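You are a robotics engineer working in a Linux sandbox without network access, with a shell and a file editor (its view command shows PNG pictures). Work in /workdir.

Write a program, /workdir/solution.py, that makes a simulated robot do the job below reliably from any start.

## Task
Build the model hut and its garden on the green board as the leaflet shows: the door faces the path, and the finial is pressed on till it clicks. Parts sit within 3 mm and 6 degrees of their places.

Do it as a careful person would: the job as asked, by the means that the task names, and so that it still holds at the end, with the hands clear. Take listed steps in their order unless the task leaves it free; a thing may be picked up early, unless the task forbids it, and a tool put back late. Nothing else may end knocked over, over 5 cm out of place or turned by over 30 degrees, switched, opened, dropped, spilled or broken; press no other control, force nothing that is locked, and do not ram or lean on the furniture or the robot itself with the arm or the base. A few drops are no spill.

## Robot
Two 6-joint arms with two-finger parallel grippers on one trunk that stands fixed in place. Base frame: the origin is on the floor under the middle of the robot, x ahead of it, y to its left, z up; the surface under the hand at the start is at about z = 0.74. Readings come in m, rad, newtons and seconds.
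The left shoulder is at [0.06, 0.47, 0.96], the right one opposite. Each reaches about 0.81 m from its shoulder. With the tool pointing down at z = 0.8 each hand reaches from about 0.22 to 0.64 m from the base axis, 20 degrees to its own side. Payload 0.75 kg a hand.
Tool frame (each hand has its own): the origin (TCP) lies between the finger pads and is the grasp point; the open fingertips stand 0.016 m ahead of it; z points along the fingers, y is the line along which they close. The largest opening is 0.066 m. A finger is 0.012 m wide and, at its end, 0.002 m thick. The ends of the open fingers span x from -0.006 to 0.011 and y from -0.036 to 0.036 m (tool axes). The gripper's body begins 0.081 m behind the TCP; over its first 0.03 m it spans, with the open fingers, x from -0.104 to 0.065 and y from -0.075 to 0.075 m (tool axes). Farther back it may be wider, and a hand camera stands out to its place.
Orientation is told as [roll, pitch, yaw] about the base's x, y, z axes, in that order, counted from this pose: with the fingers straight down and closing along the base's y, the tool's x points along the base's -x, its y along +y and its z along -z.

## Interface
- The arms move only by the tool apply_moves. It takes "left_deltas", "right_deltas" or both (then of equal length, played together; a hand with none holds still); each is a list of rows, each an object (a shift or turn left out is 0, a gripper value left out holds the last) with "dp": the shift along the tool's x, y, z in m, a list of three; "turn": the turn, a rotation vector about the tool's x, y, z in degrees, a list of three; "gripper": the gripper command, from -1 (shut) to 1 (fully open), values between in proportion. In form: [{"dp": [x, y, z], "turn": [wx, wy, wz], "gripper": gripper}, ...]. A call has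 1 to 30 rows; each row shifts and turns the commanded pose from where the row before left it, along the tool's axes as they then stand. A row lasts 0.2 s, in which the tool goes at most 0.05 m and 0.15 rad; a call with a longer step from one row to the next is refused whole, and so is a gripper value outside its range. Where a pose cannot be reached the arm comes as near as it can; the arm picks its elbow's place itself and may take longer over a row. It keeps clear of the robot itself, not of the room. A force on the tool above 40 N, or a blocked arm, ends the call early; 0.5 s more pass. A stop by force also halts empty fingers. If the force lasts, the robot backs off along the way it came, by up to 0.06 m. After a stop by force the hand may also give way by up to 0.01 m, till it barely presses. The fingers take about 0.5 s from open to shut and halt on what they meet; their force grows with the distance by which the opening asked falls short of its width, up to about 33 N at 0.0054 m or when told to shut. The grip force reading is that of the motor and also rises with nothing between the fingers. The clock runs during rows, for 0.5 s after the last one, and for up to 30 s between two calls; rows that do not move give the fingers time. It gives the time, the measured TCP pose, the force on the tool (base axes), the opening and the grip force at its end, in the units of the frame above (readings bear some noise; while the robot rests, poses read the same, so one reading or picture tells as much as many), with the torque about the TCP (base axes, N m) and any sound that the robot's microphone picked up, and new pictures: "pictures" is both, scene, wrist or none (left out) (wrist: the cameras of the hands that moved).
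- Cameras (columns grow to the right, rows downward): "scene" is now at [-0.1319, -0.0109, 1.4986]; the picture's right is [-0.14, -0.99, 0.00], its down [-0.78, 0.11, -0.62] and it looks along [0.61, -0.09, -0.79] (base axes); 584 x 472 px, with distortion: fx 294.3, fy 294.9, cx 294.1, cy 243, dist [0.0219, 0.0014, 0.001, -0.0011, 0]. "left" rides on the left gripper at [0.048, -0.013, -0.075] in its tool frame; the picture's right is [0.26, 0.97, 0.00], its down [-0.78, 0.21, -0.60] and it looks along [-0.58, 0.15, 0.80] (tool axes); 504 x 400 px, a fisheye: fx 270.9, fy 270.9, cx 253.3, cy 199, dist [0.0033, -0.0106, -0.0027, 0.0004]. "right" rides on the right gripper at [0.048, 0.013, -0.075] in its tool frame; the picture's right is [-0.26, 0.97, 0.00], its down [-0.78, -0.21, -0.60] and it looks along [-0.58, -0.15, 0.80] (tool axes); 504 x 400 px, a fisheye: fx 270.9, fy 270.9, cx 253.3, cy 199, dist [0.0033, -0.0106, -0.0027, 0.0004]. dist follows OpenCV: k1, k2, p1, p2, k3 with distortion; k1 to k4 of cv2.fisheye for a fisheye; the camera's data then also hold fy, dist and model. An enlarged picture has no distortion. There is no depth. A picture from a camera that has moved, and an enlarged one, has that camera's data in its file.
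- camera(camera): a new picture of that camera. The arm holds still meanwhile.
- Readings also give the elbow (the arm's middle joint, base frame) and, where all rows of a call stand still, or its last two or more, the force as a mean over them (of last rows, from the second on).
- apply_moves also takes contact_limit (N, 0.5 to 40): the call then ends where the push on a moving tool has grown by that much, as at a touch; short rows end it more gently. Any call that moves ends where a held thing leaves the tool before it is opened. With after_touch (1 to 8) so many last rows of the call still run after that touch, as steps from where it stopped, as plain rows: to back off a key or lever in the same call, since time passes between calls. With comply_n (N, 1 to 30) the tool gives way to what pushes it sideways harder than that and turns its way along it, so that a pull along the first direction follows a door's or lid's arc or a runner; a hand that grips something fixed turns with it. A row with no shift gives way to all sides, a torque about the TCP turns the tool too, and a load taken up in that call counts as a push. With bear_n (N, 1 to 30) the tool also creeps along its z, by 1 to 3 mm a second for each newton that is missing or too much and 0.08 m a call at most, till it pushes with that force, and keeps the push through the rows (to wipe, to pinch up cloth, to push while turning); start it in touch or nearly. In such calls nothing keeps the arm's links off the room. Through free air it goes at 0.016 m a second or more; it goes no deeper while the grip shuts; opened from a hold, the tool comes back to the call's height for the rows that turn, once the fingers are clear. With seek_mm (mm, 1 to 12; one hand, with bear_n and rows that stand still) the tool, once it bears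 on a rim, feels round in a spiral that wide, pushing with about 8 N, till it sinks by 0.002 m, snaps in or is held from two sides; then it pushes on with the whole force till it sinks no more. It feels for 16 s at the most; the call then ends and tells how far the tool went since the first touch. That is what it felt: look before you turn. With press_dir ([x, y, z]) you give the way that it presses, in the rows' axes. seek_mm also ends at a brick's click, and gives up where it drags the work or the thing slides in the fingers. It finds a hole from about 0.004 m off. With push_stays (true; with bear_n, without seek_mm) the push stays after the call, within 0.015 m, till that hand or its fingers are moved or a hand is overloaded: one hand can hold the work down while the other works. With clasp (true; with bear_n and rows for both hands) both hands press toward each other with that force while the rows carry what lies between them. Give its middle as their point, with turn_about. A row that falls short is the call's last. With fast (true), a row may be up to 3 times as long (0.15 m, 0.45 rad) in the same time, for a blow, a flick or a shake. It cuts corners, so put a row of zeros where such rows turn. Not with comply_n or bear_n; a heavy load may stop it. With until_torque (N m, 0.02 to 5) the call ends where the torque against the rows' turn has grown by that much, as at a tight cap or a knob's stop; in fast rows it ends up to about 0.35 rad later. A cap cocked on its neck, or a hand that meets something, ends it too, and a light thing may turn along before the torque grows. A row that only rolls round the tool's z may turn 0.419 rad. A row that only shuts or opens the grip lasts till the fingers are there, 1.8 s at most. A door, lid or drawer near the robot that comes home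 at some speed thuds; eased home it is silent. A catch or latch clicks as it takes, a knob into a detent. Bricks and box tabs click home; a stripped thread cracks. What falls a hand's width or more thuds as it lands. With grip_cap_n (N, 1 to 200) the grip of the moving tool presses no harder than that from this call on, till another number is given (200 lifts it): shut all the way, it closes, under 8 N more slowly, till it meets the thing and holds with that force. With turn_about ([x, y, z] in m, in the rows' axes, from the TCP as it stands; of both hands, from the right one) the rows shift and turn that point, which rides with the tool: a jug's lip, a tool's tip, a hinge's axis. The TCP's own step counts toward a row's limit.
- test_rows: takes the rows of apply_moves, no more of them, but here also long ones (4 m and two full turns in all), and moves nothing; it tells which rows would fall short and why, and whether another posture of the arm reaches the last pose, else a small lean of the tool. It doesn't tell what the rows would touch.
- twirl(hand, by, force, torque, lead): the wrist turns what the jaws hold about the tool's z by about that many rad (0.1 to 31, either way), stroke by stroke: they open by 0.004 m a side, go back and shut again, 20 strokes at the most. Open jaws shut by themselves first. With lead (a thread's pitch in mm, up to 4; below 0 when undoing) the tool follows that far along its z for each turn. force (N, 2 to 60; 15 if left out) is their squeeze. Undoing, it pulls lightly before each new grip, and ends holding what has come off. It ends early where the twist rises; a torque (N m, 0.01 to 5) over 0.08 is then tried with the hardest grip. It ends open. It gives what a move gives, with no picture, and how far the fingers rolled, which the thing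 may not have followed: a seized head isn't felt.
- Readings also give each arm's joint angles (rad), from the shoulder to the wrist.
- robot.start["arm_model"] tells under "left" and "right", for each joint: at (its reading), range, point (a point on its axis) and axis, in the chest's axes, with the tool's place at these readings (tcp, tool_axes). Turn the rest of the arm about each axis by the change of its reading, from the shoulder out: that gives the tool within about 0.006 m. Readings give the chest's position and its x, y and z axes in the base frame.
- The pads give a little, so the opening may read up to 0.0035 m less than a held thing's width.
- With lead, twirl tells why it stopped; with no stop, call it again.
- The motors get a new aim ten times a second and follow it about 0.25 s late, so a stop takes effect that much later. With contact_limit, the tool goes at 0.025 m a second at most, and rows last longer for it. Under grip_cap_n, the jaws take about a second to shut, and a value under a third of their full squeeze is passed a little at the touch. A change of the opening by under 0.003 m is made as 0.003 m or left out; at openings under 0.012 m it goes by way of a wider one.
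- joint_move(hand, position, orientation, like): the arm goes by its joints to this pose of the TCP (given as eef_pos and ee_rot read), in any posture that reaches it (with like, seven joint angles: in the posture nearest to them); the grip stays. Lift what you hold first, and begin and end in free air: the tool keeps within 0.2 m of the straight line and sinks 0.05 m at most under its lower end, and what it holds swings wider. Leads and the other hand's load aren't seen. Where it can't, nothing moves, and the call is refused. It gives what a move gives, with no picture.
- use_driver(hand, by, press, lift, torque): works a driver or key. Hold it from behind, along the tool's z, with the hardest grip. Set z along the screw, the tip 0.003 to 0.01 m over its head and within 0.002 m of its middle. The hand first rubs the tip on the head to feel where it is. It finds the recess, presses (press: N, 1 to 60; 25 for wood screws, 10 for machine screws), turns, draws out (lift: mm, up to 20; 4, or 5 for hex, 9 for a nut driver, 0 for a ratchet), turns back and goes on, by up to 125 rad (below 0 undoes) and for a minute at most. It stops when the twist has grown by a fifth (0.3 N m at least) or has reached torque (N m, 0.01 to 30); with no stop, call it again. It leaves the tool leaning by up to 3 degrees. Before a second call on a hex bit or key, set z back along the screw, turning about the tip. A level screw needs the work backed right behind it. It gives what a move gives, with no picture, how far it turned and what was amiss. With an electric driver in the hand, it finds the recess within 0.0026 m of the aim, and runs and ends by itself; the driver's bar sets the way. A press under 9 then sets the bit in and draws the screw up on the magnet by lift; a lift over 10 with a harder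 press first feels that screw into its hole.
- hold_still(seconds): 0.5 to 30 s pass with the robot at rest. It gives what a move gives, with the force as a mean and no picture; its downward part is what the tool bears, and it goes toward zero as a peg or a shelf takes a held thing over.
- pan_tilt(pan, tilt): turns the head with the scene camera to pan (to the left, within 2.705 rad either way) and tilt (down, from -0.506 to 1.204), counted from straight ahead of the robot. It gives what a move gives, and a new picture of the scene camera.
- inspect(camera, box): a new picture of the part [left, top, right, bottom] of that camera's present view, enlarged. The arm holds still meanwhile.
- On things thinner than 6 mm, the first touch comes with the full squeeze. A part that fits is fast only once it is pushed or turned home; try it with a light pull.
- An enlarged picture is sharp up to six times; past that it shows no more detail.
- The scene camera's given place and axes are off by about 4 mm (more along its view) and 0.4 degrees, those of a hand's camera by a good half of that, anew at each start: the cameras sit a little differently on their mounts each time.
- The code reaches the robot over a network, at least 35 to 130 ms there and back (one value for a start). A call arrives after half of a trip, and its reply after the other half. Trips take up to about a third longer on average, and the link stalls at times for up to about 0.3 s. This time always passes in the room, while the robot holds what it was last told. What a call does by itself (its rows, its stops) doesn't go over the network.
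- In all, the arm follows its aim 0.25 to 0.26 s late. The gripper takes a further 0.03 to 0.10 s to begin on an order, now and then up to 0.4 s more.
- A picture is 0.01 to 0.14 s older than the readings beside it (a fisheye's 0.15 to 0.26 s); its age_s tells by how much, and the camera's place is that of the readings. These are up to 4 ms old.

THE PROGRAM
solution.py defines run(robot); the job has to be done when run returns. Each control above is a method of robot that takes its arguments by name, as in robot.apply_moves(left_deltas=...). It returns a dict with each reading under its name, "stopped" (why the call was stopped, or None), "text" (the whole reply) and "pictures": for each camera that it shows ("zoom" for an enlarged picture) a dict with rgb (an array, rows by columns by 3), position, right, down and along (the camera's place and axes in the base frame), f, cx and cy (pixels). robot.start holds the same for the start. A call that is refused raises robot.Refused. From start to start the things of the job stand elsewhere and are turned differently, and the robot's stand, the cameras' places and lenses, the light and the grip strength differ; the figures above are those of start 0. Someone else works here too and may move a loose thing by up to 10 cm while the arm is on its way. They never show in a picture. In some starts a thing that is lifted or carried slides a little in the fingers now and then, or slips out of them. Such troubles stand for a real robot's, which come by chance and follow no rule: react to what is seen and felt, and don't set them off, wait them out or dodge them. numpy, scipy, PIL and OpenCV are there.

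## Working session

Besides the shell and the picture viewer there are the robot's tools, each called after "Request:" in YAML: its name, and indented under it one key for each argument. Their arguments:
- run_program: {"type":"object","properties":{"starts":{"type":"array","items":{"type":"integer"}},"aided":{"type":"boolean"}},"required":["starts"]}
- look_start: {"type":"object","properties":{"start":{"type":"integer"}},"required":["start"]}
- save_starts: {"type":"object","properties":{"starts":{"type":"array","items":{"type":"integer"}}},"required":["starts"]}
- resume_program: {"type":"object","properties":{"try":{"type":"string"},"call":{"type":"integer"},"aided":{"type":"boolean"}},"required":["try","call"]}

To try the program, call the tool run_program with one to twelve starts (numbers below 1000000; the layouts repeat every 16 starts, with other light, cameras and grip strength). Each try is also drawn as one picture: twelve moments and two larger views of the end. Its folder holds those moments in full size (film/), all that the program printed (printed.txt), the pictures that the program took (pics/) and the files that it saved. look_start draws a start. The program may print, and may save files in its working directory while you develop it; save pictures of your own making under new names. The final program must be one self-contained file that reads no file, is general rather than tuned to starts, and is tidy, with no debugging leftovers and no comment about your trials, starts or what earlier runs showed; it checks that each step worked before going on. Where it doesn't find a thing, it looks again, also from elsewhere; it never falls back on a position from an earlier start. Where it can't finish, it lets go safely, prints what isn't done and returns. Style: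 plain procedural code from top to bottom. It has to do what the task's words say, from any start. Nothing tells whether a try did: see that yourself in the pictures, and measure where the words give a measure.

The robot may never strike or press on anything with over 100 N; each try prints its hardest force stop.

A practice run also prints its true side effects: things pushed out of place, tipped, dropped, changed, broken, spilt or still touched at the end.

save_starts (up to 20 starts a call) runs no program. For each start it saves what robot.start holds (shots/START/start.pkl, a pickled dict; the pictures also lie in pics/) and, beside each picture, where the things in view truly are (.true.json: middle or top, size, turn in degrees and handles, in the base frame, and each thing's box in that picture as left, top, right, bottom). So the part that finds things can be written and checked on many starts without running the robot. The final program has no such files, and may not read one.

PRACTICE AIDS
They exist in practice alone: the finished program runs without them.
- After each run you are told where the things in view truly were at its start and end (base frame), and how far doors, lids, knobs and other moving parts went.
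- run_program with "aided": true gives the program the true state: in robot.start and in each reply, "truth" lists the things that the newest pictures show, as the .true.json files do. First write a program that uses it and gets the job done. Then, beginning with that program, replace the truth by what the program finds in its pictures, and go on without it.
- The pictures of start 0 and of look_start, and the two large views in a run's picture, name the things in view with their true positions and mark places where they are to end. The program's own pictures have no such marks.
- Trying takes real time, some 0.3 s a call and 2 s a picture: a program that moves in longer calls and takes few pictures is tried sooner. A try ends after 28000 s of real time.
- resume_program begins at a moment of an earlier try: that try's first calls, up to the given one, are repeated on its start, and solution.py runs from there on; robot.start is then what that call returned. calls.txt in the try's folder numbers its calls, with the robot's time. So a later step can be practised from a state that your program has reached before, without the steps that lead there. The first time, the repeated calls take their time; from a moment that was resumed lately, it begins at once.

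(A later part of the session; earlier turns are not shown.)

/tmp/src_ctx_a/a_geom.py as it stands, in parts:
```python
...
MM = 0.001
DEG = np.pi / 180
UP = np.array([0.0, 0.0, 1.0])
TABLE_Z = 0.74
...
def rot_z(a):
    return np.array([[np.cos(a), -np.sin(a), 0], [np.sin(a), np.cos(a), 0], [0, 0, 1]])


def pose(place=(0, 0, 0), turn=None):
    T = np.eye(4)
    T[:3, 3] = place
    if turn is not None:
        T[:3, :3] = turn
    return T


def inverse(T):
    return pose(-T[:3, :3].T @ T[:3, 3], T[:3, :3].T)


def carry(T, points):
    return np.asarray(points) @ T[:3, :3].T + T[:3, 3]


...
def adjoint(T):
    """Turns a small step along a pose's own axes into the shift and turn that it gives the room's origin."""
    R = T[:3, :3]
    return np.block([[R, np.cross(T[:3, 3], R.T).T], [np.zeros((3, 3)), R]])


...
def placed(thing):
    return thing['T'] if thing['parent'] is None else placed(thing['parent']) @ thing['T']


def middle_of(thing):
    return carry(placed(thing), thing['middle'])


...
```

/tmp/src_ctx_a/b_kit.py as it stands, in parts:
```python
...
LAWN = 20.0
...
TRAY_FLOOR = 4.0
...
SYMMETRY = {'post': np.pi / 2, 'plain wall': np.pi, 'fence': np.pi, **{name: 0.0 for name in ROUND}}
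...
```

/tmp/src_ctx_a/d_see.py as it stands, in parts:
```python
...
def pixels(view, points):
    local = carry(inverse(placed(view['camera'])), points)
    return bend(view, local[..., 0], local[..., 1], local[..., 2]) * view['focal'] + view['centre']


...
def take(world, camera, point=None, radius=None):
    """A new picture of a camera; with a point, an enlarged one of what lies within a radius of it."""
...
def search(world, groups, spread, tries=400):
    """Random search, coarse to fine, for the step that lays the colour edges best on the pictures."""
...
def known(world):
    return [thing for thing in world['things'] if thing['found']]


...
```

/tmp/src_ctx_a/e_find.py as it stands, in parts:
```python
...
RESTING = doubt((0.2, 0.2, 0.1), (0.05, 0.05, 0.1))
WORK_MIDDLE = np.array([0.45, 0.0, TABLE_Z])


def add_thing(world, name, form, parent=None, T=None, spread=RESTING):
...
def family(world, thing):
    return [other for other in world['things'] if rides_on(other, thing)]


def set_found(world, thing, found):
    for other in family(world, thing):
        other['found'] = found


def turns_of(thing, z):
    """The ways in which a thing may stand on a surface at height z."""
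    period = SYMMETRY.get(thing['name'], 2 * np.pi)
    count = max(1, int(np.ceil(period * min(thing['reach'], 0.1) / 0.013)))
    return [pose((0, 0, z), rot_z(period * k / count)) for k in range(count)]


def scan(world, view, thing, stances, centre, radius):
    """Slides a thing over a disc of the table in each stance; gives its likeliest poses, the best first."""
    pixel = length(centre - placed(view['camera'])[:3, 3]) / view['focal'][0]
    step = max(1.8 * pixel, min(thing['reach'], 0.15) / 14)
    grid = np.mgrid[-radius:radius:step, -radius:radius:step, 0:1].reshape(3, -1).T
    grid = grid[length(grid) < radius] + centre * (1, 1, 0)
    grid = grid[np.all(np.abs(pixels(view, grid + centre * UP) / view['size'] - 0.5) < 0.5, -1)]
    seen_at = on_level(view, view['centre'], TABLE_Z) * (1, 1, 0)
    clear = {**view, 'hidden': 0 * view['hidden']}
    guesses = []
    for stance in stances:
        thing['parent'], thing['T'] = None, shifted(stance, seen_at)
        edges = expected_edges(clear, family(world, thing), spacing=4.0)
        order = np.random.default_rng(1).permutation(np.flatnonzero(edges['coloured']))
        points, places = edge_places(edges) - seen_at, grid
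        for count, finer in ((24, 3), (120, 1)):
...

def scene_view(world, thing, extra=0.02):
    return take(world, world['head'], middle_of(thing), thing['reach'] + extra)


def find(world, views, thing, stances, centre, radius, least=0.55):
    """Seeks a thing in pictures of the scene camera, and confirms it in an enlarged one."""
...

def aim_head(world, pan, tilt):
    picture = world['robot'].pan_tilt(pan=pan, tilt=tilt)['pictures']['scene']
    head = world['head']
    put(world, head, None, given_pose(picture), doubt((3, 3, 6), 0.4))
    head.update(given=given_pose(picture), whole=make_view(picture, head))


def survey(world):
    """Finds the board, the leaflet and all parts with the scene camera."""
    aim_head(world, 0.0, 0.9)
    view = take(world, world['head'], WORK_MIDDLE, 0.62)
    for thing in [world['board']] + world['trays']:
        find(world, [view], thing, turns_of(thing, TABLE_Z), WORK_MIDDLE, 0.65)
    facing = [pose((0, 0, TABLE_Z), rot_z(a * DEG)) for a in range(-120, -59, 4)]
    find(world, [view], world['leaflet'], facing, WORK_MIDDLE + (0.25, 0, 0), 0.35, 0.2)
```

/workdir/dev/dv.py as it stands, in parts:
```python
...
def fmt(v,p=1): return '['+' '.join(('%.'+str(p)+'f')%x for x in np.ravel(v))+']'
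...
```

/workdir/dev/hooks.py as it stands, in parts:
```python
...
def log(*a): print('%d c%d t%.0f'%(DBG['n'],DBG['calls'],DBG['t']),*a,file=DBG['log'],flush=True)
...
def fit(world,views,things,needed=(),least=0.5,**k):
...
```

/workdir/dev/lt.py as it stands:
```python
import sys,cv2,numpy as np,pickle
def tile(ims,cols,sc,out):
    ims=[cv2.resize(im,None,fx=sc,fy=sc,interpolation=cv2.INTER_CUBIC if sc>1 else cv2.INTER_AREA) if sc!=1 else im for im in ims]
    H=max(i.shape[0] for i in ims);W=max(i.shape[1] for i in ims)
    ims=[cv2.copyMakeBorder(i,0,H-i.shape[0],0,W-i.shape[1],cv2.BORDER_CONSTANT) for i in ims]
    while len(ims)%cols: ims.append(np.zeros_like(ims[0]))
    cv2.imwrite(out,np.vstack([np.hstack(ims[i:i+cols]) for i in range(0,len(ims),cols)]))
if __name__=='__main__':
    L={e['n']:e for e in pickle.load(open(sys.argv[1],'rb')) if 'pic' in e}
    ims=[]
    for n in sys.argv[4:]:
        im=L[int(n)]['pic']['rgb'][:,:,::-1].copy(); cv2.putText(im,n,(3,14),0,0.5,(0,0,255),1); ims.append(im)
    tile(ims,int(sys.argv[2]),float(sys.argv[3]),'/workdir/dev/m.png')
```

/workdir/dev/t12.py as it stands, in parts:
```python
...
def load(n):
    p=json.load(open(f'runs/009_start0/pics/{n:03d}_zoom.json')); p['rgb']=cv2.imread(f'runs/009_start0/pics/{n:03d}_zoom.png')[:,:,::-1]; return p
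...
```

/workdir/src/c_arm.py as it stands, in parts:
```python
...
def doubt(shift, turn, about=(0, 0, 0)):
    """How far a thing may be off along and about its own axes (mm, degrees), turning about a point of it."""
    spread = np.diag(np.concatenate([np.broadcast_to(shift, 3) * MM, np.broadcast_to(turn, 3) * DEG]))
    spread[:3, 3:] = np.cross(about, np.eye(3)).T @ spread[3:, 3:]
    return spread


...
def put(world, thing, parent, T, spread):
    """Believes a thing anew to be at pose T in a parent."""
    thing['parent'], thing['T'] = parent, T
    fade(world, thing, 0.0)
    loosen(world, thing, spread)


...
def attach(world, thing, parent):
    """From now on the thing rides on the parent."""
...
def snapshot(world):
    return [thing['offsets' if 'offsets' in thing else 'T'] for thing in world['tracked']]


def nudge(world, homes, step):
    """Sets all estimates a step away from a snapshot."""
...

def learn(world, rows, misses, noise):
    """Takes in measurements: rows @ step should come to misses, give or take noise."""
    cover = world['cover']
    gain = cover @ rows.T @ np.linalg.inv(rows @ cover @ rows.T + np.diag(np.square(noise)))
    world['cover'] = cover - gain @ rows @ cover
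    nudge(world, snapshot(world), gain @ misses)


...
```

```bash
cd /workdir; cat > /tmp/q.py <<'E'
exec(open('/workdir/dev/dv.py').read())
for s,z in ((46,0.9388),(34,None)):
    S=pickle.load(open(f'/workdir/runs/021_start{s}/steps.pkl','rb'))
    L=[l for l in open(f'/workdir/runs/021_start{s}/log.txt') if '  cr ' in l or 'snap' in l]
    k=[i for i,l in enumerate(L) if 'snap' in l][0]
    for i in range(k-2,k+3):
        n,h,q,lead,q2,lead2,shift,moved,rows=S[i]
        r=rows[n+'_deltas']
        print(s,fmt(shift*1e3),'moved',fmt(moved[:3]*1e3),'rows',len(r),fmt(np.array(r[0]['dp'])*1e3),'dq',fmt((q2-q)*1e3,0),'lead',fmt(lead*1e3,0),fmt(lead2*1e3,0))
E
python3 /tmp/q.py; grep -n "^707 " -A26 runs/021_start46/texts.txt | cut -c1-200 | grep -v "right_\|left_"
```

```text
46 [-0.5 1.0 -4.0] moved [-1.7 1.6 -5.1] rows 5 [3.0 -1.1 2.5] dq [-0 0 17 0 -9 -1] lead [-0 9 -7 0 1 0] [0 -3 7 1 -4 0]
46 [1.2 -0.5 -4.0] moved [0.9 -0.2 -5.0] rows 5 [-0.1 1.6 7.9] dq [1 -1 18 0 -25 3] lead [0 -3 7 1 -4 0] [1 3 8 1 -3 0]
46 [0.3 -0.3 -1.0] moved [5.6 -2.6 5.0] rows 5 [-2.9 1.8 4.0] dq [4 2 -20 0 -3 -2] lead [1 3 8 1 -3 0] [0 24 9 0 -3 -0]
46 [-5.4 2.3 -0.0] moved [-4.8 2.6 0.2] rows 6 [0.8 -2.6 -7.3] dq [-4 -1 1 1 23 -7] lead [0 24 9 0 -3 -0] [-3 -9 12 0 4 -0]
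46 [-0.6 -0.3 -0.0] moved [-2.3 -0.7 0.1] rows 5 [-1.0 0.5 0.6] dq [-4 -0 0 -1 5 2] lead [-3 -9 12 0 4 -0] [-0 -3 1 -0 4 -0]
34 [-0.3 0.8 -4.0] moved [-0.4 0.2 -4.3] rows 5 [0.9 1.7 3.0] dq [-0 4 8 -0 -7 -0] lead [-1 6 8 1 -4 -0] [0 5 9 1 -4 0]
34 [0.0 0.5 -1.6] moved [0.0 0.3 -1.5] rows 5 [-1.9 1.1 1.8] dq [-0 1 4 2 -3 -1] lead [0 5 9 1 -4 0] [1 15 -5 0 -1 0]
34 [0.0 0.2 -1.0] moved [-0.3 0.5 2.6] rows 5 [2.9 -1.3 -1.8] dq [1 -7 3 -1 0 1] lead [1 15 -5 0 -1 0] [-1 6 11 0 -3 0]
34 [0.3 -0.3 -0.0] moved [0.0 -0.1 -0.9] rows 5 [-1.2 0.4 2.4] dq [-0 -1 5 0 -6 -0] lead [-1 6 11 0 -3 0] [-0 10 6 -1 -3 0]
34 [0.3 -0.2 -0.0] moved [0.3 -0.1 -1.1] rows 5 [-0.0 -0.1 1.0] dq [0 2 1 -0 -2 0] lead [-0 10 6 -1 -3 0] [-0 11 5 -0 -3 0]
10140:707 apply_moves t: 1067.5
10159-left joints allow a turn about the tool's z of: [2.269, -3.665]
10160-chest position: [-0.0001, -0.0001, 0.9599]
10161-chest axes: [[1.0, 0.0, 0.0001], [0.0, 1.0, 0.0], [-0.0001, 0.0, 1.0]]
10162-head pan, tilt: [0.0, 0.902]
10163-heard: snap
10164-708 apply_moves t: 1069.4
```

```bash
cd /workdir; cat dev/e12.py dev/e13.py | cut -c1-220; for r in 017 018 019 020; do echo == $r; grep -h "snap\|> press\|place finial" runs/${r}_*/log.txt | cut -c1-120; done
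```

```text
def show(world,arm,part):
    other=without(world['arms'],arm)[0]; s=np.sign(arm['shoulder'][1])
    T=placed(arm['hand']); travel(world,arm,shifted(T,UP*(0.98-T[2,3])))
    best=max([pose((0.36,0.06*s,1.0),pointing(-s*np.pi/2*0.9,1.3,r))@pose(turn=part['T'][:3,:3].T@rot_x(np.pi)).T for r in (0,np.pi)],key=lambda T:leeway(arm,T))
    best=max([pose((0.36,0.06*s,1.0),pointing(-s*np.pi/2*0.9,1.3,r)) for r in (0,np.pi)],key=lambda T:leeway(arm,T))
    travel(world,arm,best); P=placed(part); c=P[:3,3]
    for ang in (0.1,0.7):
        d=rot_z(s*ang)@(-P[:3,2]); d[2]=0.25; d=unit(d)
        G=pose(c+d*0.13+UP*0.0,pointing(np.arctan2(-d[1],-d[0]),np.arccos(d[2]),0))
        log('lee',leeway(other,G)); travel(world,other,G)
        v=raw(world,other['camera'],c,part['reach']*1.05,part['name'])
        slid(world,arm,1,1); fit(world,[v],[part]); DBG.setdefault('under',[]).append((part['name'],placed(part),placed(v['camera']),{k:v[k] for k in ('rgb','focal','centre','lens','dist','size')}))
    park(world,other); pickle.dump(DBG['under'],open('under.pkl','wb'))
    travel(world,arm,shifted(T,UP*(0.98-T[2,3])))
def run(robot):
    world=resume(robot,'/workdir/runs/016_start2/w7.pkl'); steps=world['steps']
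    free=without(world['parts'],*[s['part'] for s in steps])
    park(world,world['arms'][0])
    try:
      for k,step in enumerate(steps):
        if k<8: continue
        part=[p for p in free if p['name']==step['name']][0]; free=without(free,part)
        cost,arm,grip,width=plan(world,part,placed(part),seat_of(step),step['depth'])
        park(world,without(world['arms'],arm)[0])
        if not pick(world,arm,part,grip,width): print('pick failed',k); break
        if k in (8,9,10,11,14): show(world,arm,part)
        world['steps']=steps; dump(world,'h%d.pkl'%k); log('DUMP held',k)
        if not place(world,arm,step): print('failed',k); break
        dump(world,'w%d.pkl'%k); log('DUMP',k)
    except Exception: print(traceback.format_exc())
    pickle.dump(DBG['steps'],open('steps.pkl','wb'))
def tr(): log('!truth',[(t['name'][:12],t['centre'],t['size'],t.get('foot_top_z')) for t in DBG.get('truth',[]) if 'fin' in t['name'] or 'small roof' in t['name']])
def run(robot):
    world=resume(robot,'/workdir/runs/017_start2/h11.pkl'); step=world['steps'][11]; arm=world['arms'][0]
    place(world,arm,step); part=step['part']; raw(world,arm['camera']); tr()
    set_grip(world,arm,12)
    R=placed(arm['hand'])[:3,:3]; tip=np.array([0,0,FINGERTIP*MM]); goal=pose(carry(placed(part),(0,0,0.0205)),R)@pose(-tip)
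    line_up(world,arm,goal,0.015); look(world,arm,[part],middle_of(part),0.03); tr()
    goal=pose(carry(placed(part),(0,0,0.0205)),R)@pose(-tip); glide(world,arm,goal,tip,0.001)
    for push in (3,6,10,14,18,22,26,30,34):
        creep(world,arm,error_of(arm,goal,tip)[:3]*(1,1,0),tip,push); log('!push',push,er(arm,goal,tip),fmt(arm['force']),arm['opening'])
    for push in (15,3,0): creep(world,arm,error_of(arm,goal,tip)[:3]*(1,1,0),tip,push)
    glide(world,arm,goal,tip,0.03,8); shaken(world,world['board'],1,0.3); loosen(world,part,doubt(1,1))
    look(world,arm,[part],middle_of(part),0.03); log('!',sd(inverse(seat_of(step))@placed(part))); raw(world,arm['camera']); tr()
    park(world,arm); raw(world,world['head'],middle_of(step['part']),0.05); tr()
== 017
38 c210 t1108 > place finial
== 018
0 c0 t0 > place finial
== 019
0 c0 t0 > place finial
5 c38 t1161 REPLY None ['heard: snap'] [('heard', 'snap')]
== 020
0 c0 t0 > place finial
4 c25 t1139 > press 
5 c43 t1168 REPLY None ['heard: snap'] [('heard', 'snap')]
```

```bash
cd /workdir; grep -v "fit\|line_up" runs/018_start2/log.txt | cut -c1-170 | tail -32
```

```text
2 c13 t1127 > push_home 
2 c14 t1128   cr [0.0 0.0 -6.0] ()  left [0.3 0.3 0.8] sl [-0.7 0.4 1.2 0.2 -0.9 -0.5] F [6 -7 4] w22.9
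2 c15 t1130   cr [0.2 0.1 -3.0] ()  left [-0.6 1.1 -2.7] sl [-0.0 1.1 2.3 1.1 -0.9 0.1] F [7 -8 8] w22.9
2 c16 t1132   cr [-0.2 0.6 -5.0] ()  left [-0.4 0.8 -5.0] sl [1.3 1.7 1.0 -0.1 -0.5 -0.1] F [-5 5 6] w22.9
2 c16 t1132 < push_home -0.0021 [1.1 -0.9 -14.1][0.2 0.1 0.4]
2 c17 t1133   cr [0.0 0.0 0.0] (3,)  left [-0.2 0.1 0.0] sl [1.1 1.7 0.9 -0.1 -0.5 0.4] F [-6 5 6] w22.9
2 c17 t1133 !push 3 [0.2 -0.1 -0.0][-0.1 -0.1 -0.0] [-5.8 5.4 5.6] [0.13, 0.1, 0.07]
3 c20 t1133 ! [1.0 1.2 -1.7][-0.2 0.2 -164.6]
3 c21 t1136   cr [-0.4 -0.0 -0.0] (6,)  left [0.1 0.1 0.3] sl [-0.1 1.2 0.9 -0.1 0.9 -0.3] F [-3 4 3] w22.9
3 c21 t1136 !push 6 [-0.1 -0.1 0.1][-0.0 0.0 0.0] [-2.9 3.5 3.2] [-0.21, -0.18, -0.08]
3 c22 t1137   cr [0.1 0.1 -0.0] (9,)  left [0.2 0.1 -0.1] sl [-0.8 1.1 0.8 0.4 0.6 0.1] F [-2 3 3] w22.9
3 c22 t1137 !push 9 [-0.2 -0.1 0.2][-0.0 0.0 0.0] [-2.3 3.3 2.9] [-0.17, -0.09, -0.03]
3 c23 t1139   cr [0.2 0.1 -0.0] (12,)  left [0.5 -0.2 0.4] sl [-0.9 1.5 3.7 0.9 -0.6 -0.2] F [12 -13 13] w22.9
3 c23 t1139 !push 12 [-0.5 0.2 -0.2][-0.7 -1.0 -0.0] [11.8 -12.6 12.8] [0.1, 0.21, 0.02]
3 c24 t1141   cr [0.5 -0.2 0.0] (16,)  left [0.4 -0.2 -0.1] sl [-0.8 2.0 2.9 0.7 -0.0 0.3] F [4 -4 11] w22.9
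3 c24 t1141 !push 16 [-0.4 0.2 -0.1][-0.7 -1.0 0.0] [4.4 -4.3 11.2] [-0.04, 0.06, 0.02]
4 c27 t1141 ! [0.6 0.5 -1.7][0.9 1.2 -164.5]
4 c28 t1143   cr [0.3 -0.4 -0.0] (20,)  left [1.4 -0.3 4.4] sl [-2.3 2.2 4.5 1.5 -0.9 0.2] F [12 -12 16] w23.0
4 c28 t1143 !push 20 [-1.4 0.3 -4.2][-1.4 -1.9 0.1] [11.9 -11.8 16.5] [0.12, 0.3, 0.06]
4 c29 t1145   cr [1.4 -0.3 0.0] (25,)  left [1.4 -0.4 -0.1] sl [-1.8 4.1 6.9 2.5 -1.9 0.0] F [12 -13 29] w23.0
4 c29 t1145 !push 25 [-1.4 0.4 -4.2][-2.6 -3.4 0.0] [12.2 -12.6 28.6] [0.33, 0.61, 0.11]
4 c30 t1147   cr [1.4 -0.4 0.0] (30,)  left [1.9 -0.8 -0.4] sl [-2.2 4.4 7.8 3.1 -2.1 0.6] F [15 -16 32] w23.0
4 c30 t1147 !push 30 [-1.9 0.8 -3.8][-3.1 -4.1 -0.1] [15.0 -15.6 31.9] [0.34, 0.69, 0.16]
6 c33 t1147 ! [-0.9 1.5 -2.3][5.0 8.6 -164.3]
6 c34 t1150   cr [1.7 -0.8 0.0] (15,)  left [2.4 -1.1 -0.0] sl [-2.3 3.3 2.8 -2.0 0.9 -1.0] F [-5 8 14] w23.0
6 c34 t1150 !push 15 [-2.4 1.1 -3.8][-1.3 -2.4 0.3] [-4.8 7.8 13.6]
6 c35 t1152   cr [2.4 -1.1 0.0] (3,)  left [2.4 0.4 -0.9] sl [-0.8 1.1 -0.7 -1.4 0.7 0.1] F [-11 13 -1] w23.0
6 c35 t1152 !push 3 [-2.4 -0.4 -2.9][0.4 0.1 0.2] [-11.3 13.5 -1.2]
6 c36 t1154   cr [2.4 0.4 0.0] (0,)  left [0.9 1.3 0.5] sl [0.6 1.2 1.1 -0.6 -0.9 0.5] F [-1 0 5] w23.0
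6 c36 t1154 !push 0 [-0.9 -1.3 -3.5][0.1 -0.0 0.1] [-0.8 0.2 5.3]
7 c41 t1158 < place True [0.6 0.1 -0.7][-0.0 0.1 0.0]
8 c43 t1166 raw 
```

```bash
cd /workdir; cat > /tmp/q.py <<'E'
import glob,re,collections
for d in sorted(glob.glob('runs/021*')):
    on=False; out=[]
    for l in open(d+'/log.txt'):
        if '> place' in l: name=l.split('> place')[1].strip()
        if '> sink' in l: on=True; seq=[]; z=float(l.split('[')[1].split(']')[0].split()[2])
        elif '< sink' in l:
            on=False; left=float(l.split()[5])*1e3
            mid=[(round(zz),p) for zz,p in seq if p>0 and zz-(seq_end:=z)>2.5]
            if mid: out.append('%s:%s>%.0f'%(name[:7],','.join('%d/%g'%m for m in mid),left))
        elif on and ' cr ' in l:
            v=re.findall(r'\[([^\]]*)\]',l); s=float(v[0].split()[2]); le=float(v[1].split()[2])
            p=re.search(r'\(([\d.]+),\)',l); seq.append((z,float(p.group(1)) if p else 0)); z+=s-le
    print(d[-2:],' '.join(out)[:700])
E
python3 /tmp/q.py
```

```text
32 post:-1/1,-1/1,-2/2.5>0 medium :-2/1>-0 finial:-3/1>-1 fence:2/1>-0 fence:2/1>8 fence:5/1>4
33 post:0/1,0/2.5>1 post:0/1,-1/1>0 post:-1/1>-0 window :1/1>0 plain w:0/1,0/2.5,0/2.5>-0 finial:-3/1,-3/2.5>-2 small c:0/1,0/2.5,2/2.5>0 fence:0/1,0/2.5,0/2.5,0/2.5,0/4>1 fence:-1/1,-1/2.5,-1/2.5>0 barrel:-1/1,-1/2.5>0
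34 post:-1/1,-1/2.5>0 post:-1/1>-0 large r:8/1>0 small r:0/1,0/2.5,0/2.5>-0 trunk:0/1>0 fence:-1/1,-1/2.5,-1/2.5>1
35 post:0/1>0 post:-2/1>-0 post:-1/1,-1/2.5,-1/2.5,-1/2.5,-1/4>0 plain w:-3/1>-0
36 post:0/1,0/2.5>0 window :-2/1,-25/1,-25/2.5,-30/1>23
37 post:-3/1,-4/2.5>-0 post:-2/1>-0 post:-1/1,-1/2.5,-1/2.5,-1/2.5>-0 window :-3/1>1 large r:7/1>0 medium :0/1>-0 finial:0/1>-2 trunk:-1/1,3/2.5>-0 small c:1/1,1/2.5,1/2.5>2
38 post:-1/1,-1/2.5>2 post:0/1,0/2.5,0/2.5>1 door wa:1/1,0/1>1 plain w:-13/1>3 medium :-1/1,-1/2.5>1 small r:0/1>0 trunk:1/1,4/2.5>-0
41 post:0/1,0/2.5>1 post:0/1,0/2.5>0
43 post:-1/1>-0 post:-4/1>1
44 post:-1/1>-0 post:-1/1>-1 finial:-3/1>-2 wide cr:-1/1>-1 small c:2/1>1 fence:-1/1,-1/2.5,-1/2.5,-1/2.5,-1/4>0
45 post:-4/1>-1 post:-1/1,-1/2.5>0 post:1/1,1/2.5,0/2.5>-0 window :0/1>1 medium :-2/1,-2/2.5,-3/2.5>0 finial:-3/1,-3/2.5>-2 trunk:-1/1,0/2.5,-1/2.5,-1/2.5,-1/4>-0 fence:0/1>1
46 post:0/1>-0 post:-4/1>-0 large r:0/1>0 medium :-1/1,-2/1>-0 trunk:0/1>-0
```

```bash
cd /workdir; rm -rf /tmp/src_ctx_b; cp -r src /tmp/src_ctx_b; python3 - <<'E'
import re
def sub(path,a,b):
    s=open(path).read(); assert s.count(a)==1,(path,a,s.count(a)); open(path,'w').write(s.replace(a,b))
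sub('src/c_arm.py','''def learn(world, rows, misses, noise):
    """Takes in measurements: rows @ step should come to misses, give or take noise."""
    cover = world['cover']
    gain = cover @ rows.T @ np.linalg.inv(rows @ cover @ rows.T + np.diag(np.square(noise)))
    world['cover'] = cover - gain @ rows @ cover
    nudge(world, snapshot(world), gain @ misses)
''','''def remember(world):
    return snapshot(world), world['cover'].copy()


def recall(world, belief):
    nudge(world, belief[0], np.zeros(len(belief[1])))
    world['cover'] = belief[1].copy()
''')
# --- finding
s=open('src/e_find.py').read()
i=s.index('def turns_of'); j=s.index('def scan')
s=s[:i]+'''def turns_of(thing):
    """The ways in which a thing may stand upright on the table."""
    period = SYMMETRY.get(thing['name'], 2 * np.pi)
    count = max(1, int(np.ceil(period * min(thing['reach'], 0.1) / 0.013)))
    return [pose((0, 0, TABLE_Z), rot_z(period * k / count)) for k in range(count)]


def floor_at(world, places):
    """How far above the table the surface lies at these places: a tray's floor or the lawn."""
    rise = np.zeros(len(places))
    for thing, height in zip(world['trays'] + [world['board']], (TRAY_FLOOR, TRAY_FLOOR, LAWN)):
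        if thing['found']:
            rise[np.all(np.abs(carry(inverse(placed(thing)), places)[:, :2]) < thing['skin'][:, :2].max(0), -1)] = height * MM
    return rise


'''+s[j:]
s=s.replace('''    grid = grid[np.all(np.abs(pixels(view, grid + centre * UP) / view['size'] - 0.5) < 0.5, -1)]
''','''    grid[:, 2] = floor_at(world, grid)
    grid = grid[np.all(np.abs(pixels(view, grid + TABLE_Z * UP) / view['size'] - 0.5) < 0.5, -1)]
''')
i=s.index('def scene_view'); j=s.index('def aim_head')
s=s[:i]+'''def find(world, camera, thing, stances, centre, radius, least=0.55):
    """Seeks a thing around a spot with a camera. Each likely pose is checked in an enlarged picture; the best is kept."""
    set_found(world, thing, False)
    attach(world, thing, None)
    start = remember(world)
    best = least, start
    for T in scan(world, take(world, camera, centre, radius + min(thing['reach'], 0.05)), thing, stances, centre, radius):
        recall(world, start)
        put(world, thing, None, T, adjoint(pose(turn=T[:3, :3].T)) @ doubt((4, 4, 0.2), (0.05, 0.05, 3)))
        view = take(world, camera, middle_of(thing), thing['reach'] + 0.02)
        if fit(world, [view], known(world) + family(world, thing), [thing], best[0]):
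            best = thing['share'], remember(world)
            if best[0] > 0.8:
                break
    recall(world, best[1])
    set_found(world, thing, best[1] is not start)
    return thing['found']


'''+s[j:]
i=s.index('def survey')
s=s[:i]+'''def survey(world):
    """Finds the board, the trays with their parts and the leaflet; the head turns aside for what it doesn't see ahead."""
    needed = [world['board']] + world['trays']
    for pan in (0.0, 0.45, -0.45):
        missing = [thing for thing in needed if not thing['found']]
        if missing:
            aim_head(world, pan, HEAD_TILT)
        for thing in missing:
            find(world, world['head'], thing, turns_of(thing), WORK_MIDDLE + (0, 0.5 * pan, 0), 0.6 - 0.4 * abs(pan))
    aim_head(world, 0.0, HEAD_TILT)
    facing = [pose((0, 0, TABLE_Z), rot_z(a * DEG)) for a in range(-120, -59, 4)]
    find(world, world['head'], world['leaflet'], facing, WORK_MIDDLE + (0.25, 0, 0), 0.35, 0.2)
    return all(thing['found'] for thing in needed)
'''
s=s.replace("WORK_MIDDLE = np.array([0.45, 0.0, TABLE_Z])\n","WORK_MIDDLE = np.array([0.45, 0.0, TABLE_Z])\nHEAD_TILT = 0.9\n")
open('src/e_find.py','w').write(s)
E
grep -n "learn(" src/*.py; sed -n 1,5p dev/t12.py | cut -c1-200; cat dev/t12.py | wc -l; ls shots | head -40 | tr '\n' ' '
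```

```text
exec(open('/workdir/dev/dv.py').read())
import json
rows={}
for n in range(16):
    tr=json.load(open(f'/workdir/shots/{n}/pics/000_scene.true.json')); tr=tr['things'] if isinstance(tr,dict) else tr
29
0 1 10 11 12 13 14 15 2 3 4 5 6 7 8 9 
```

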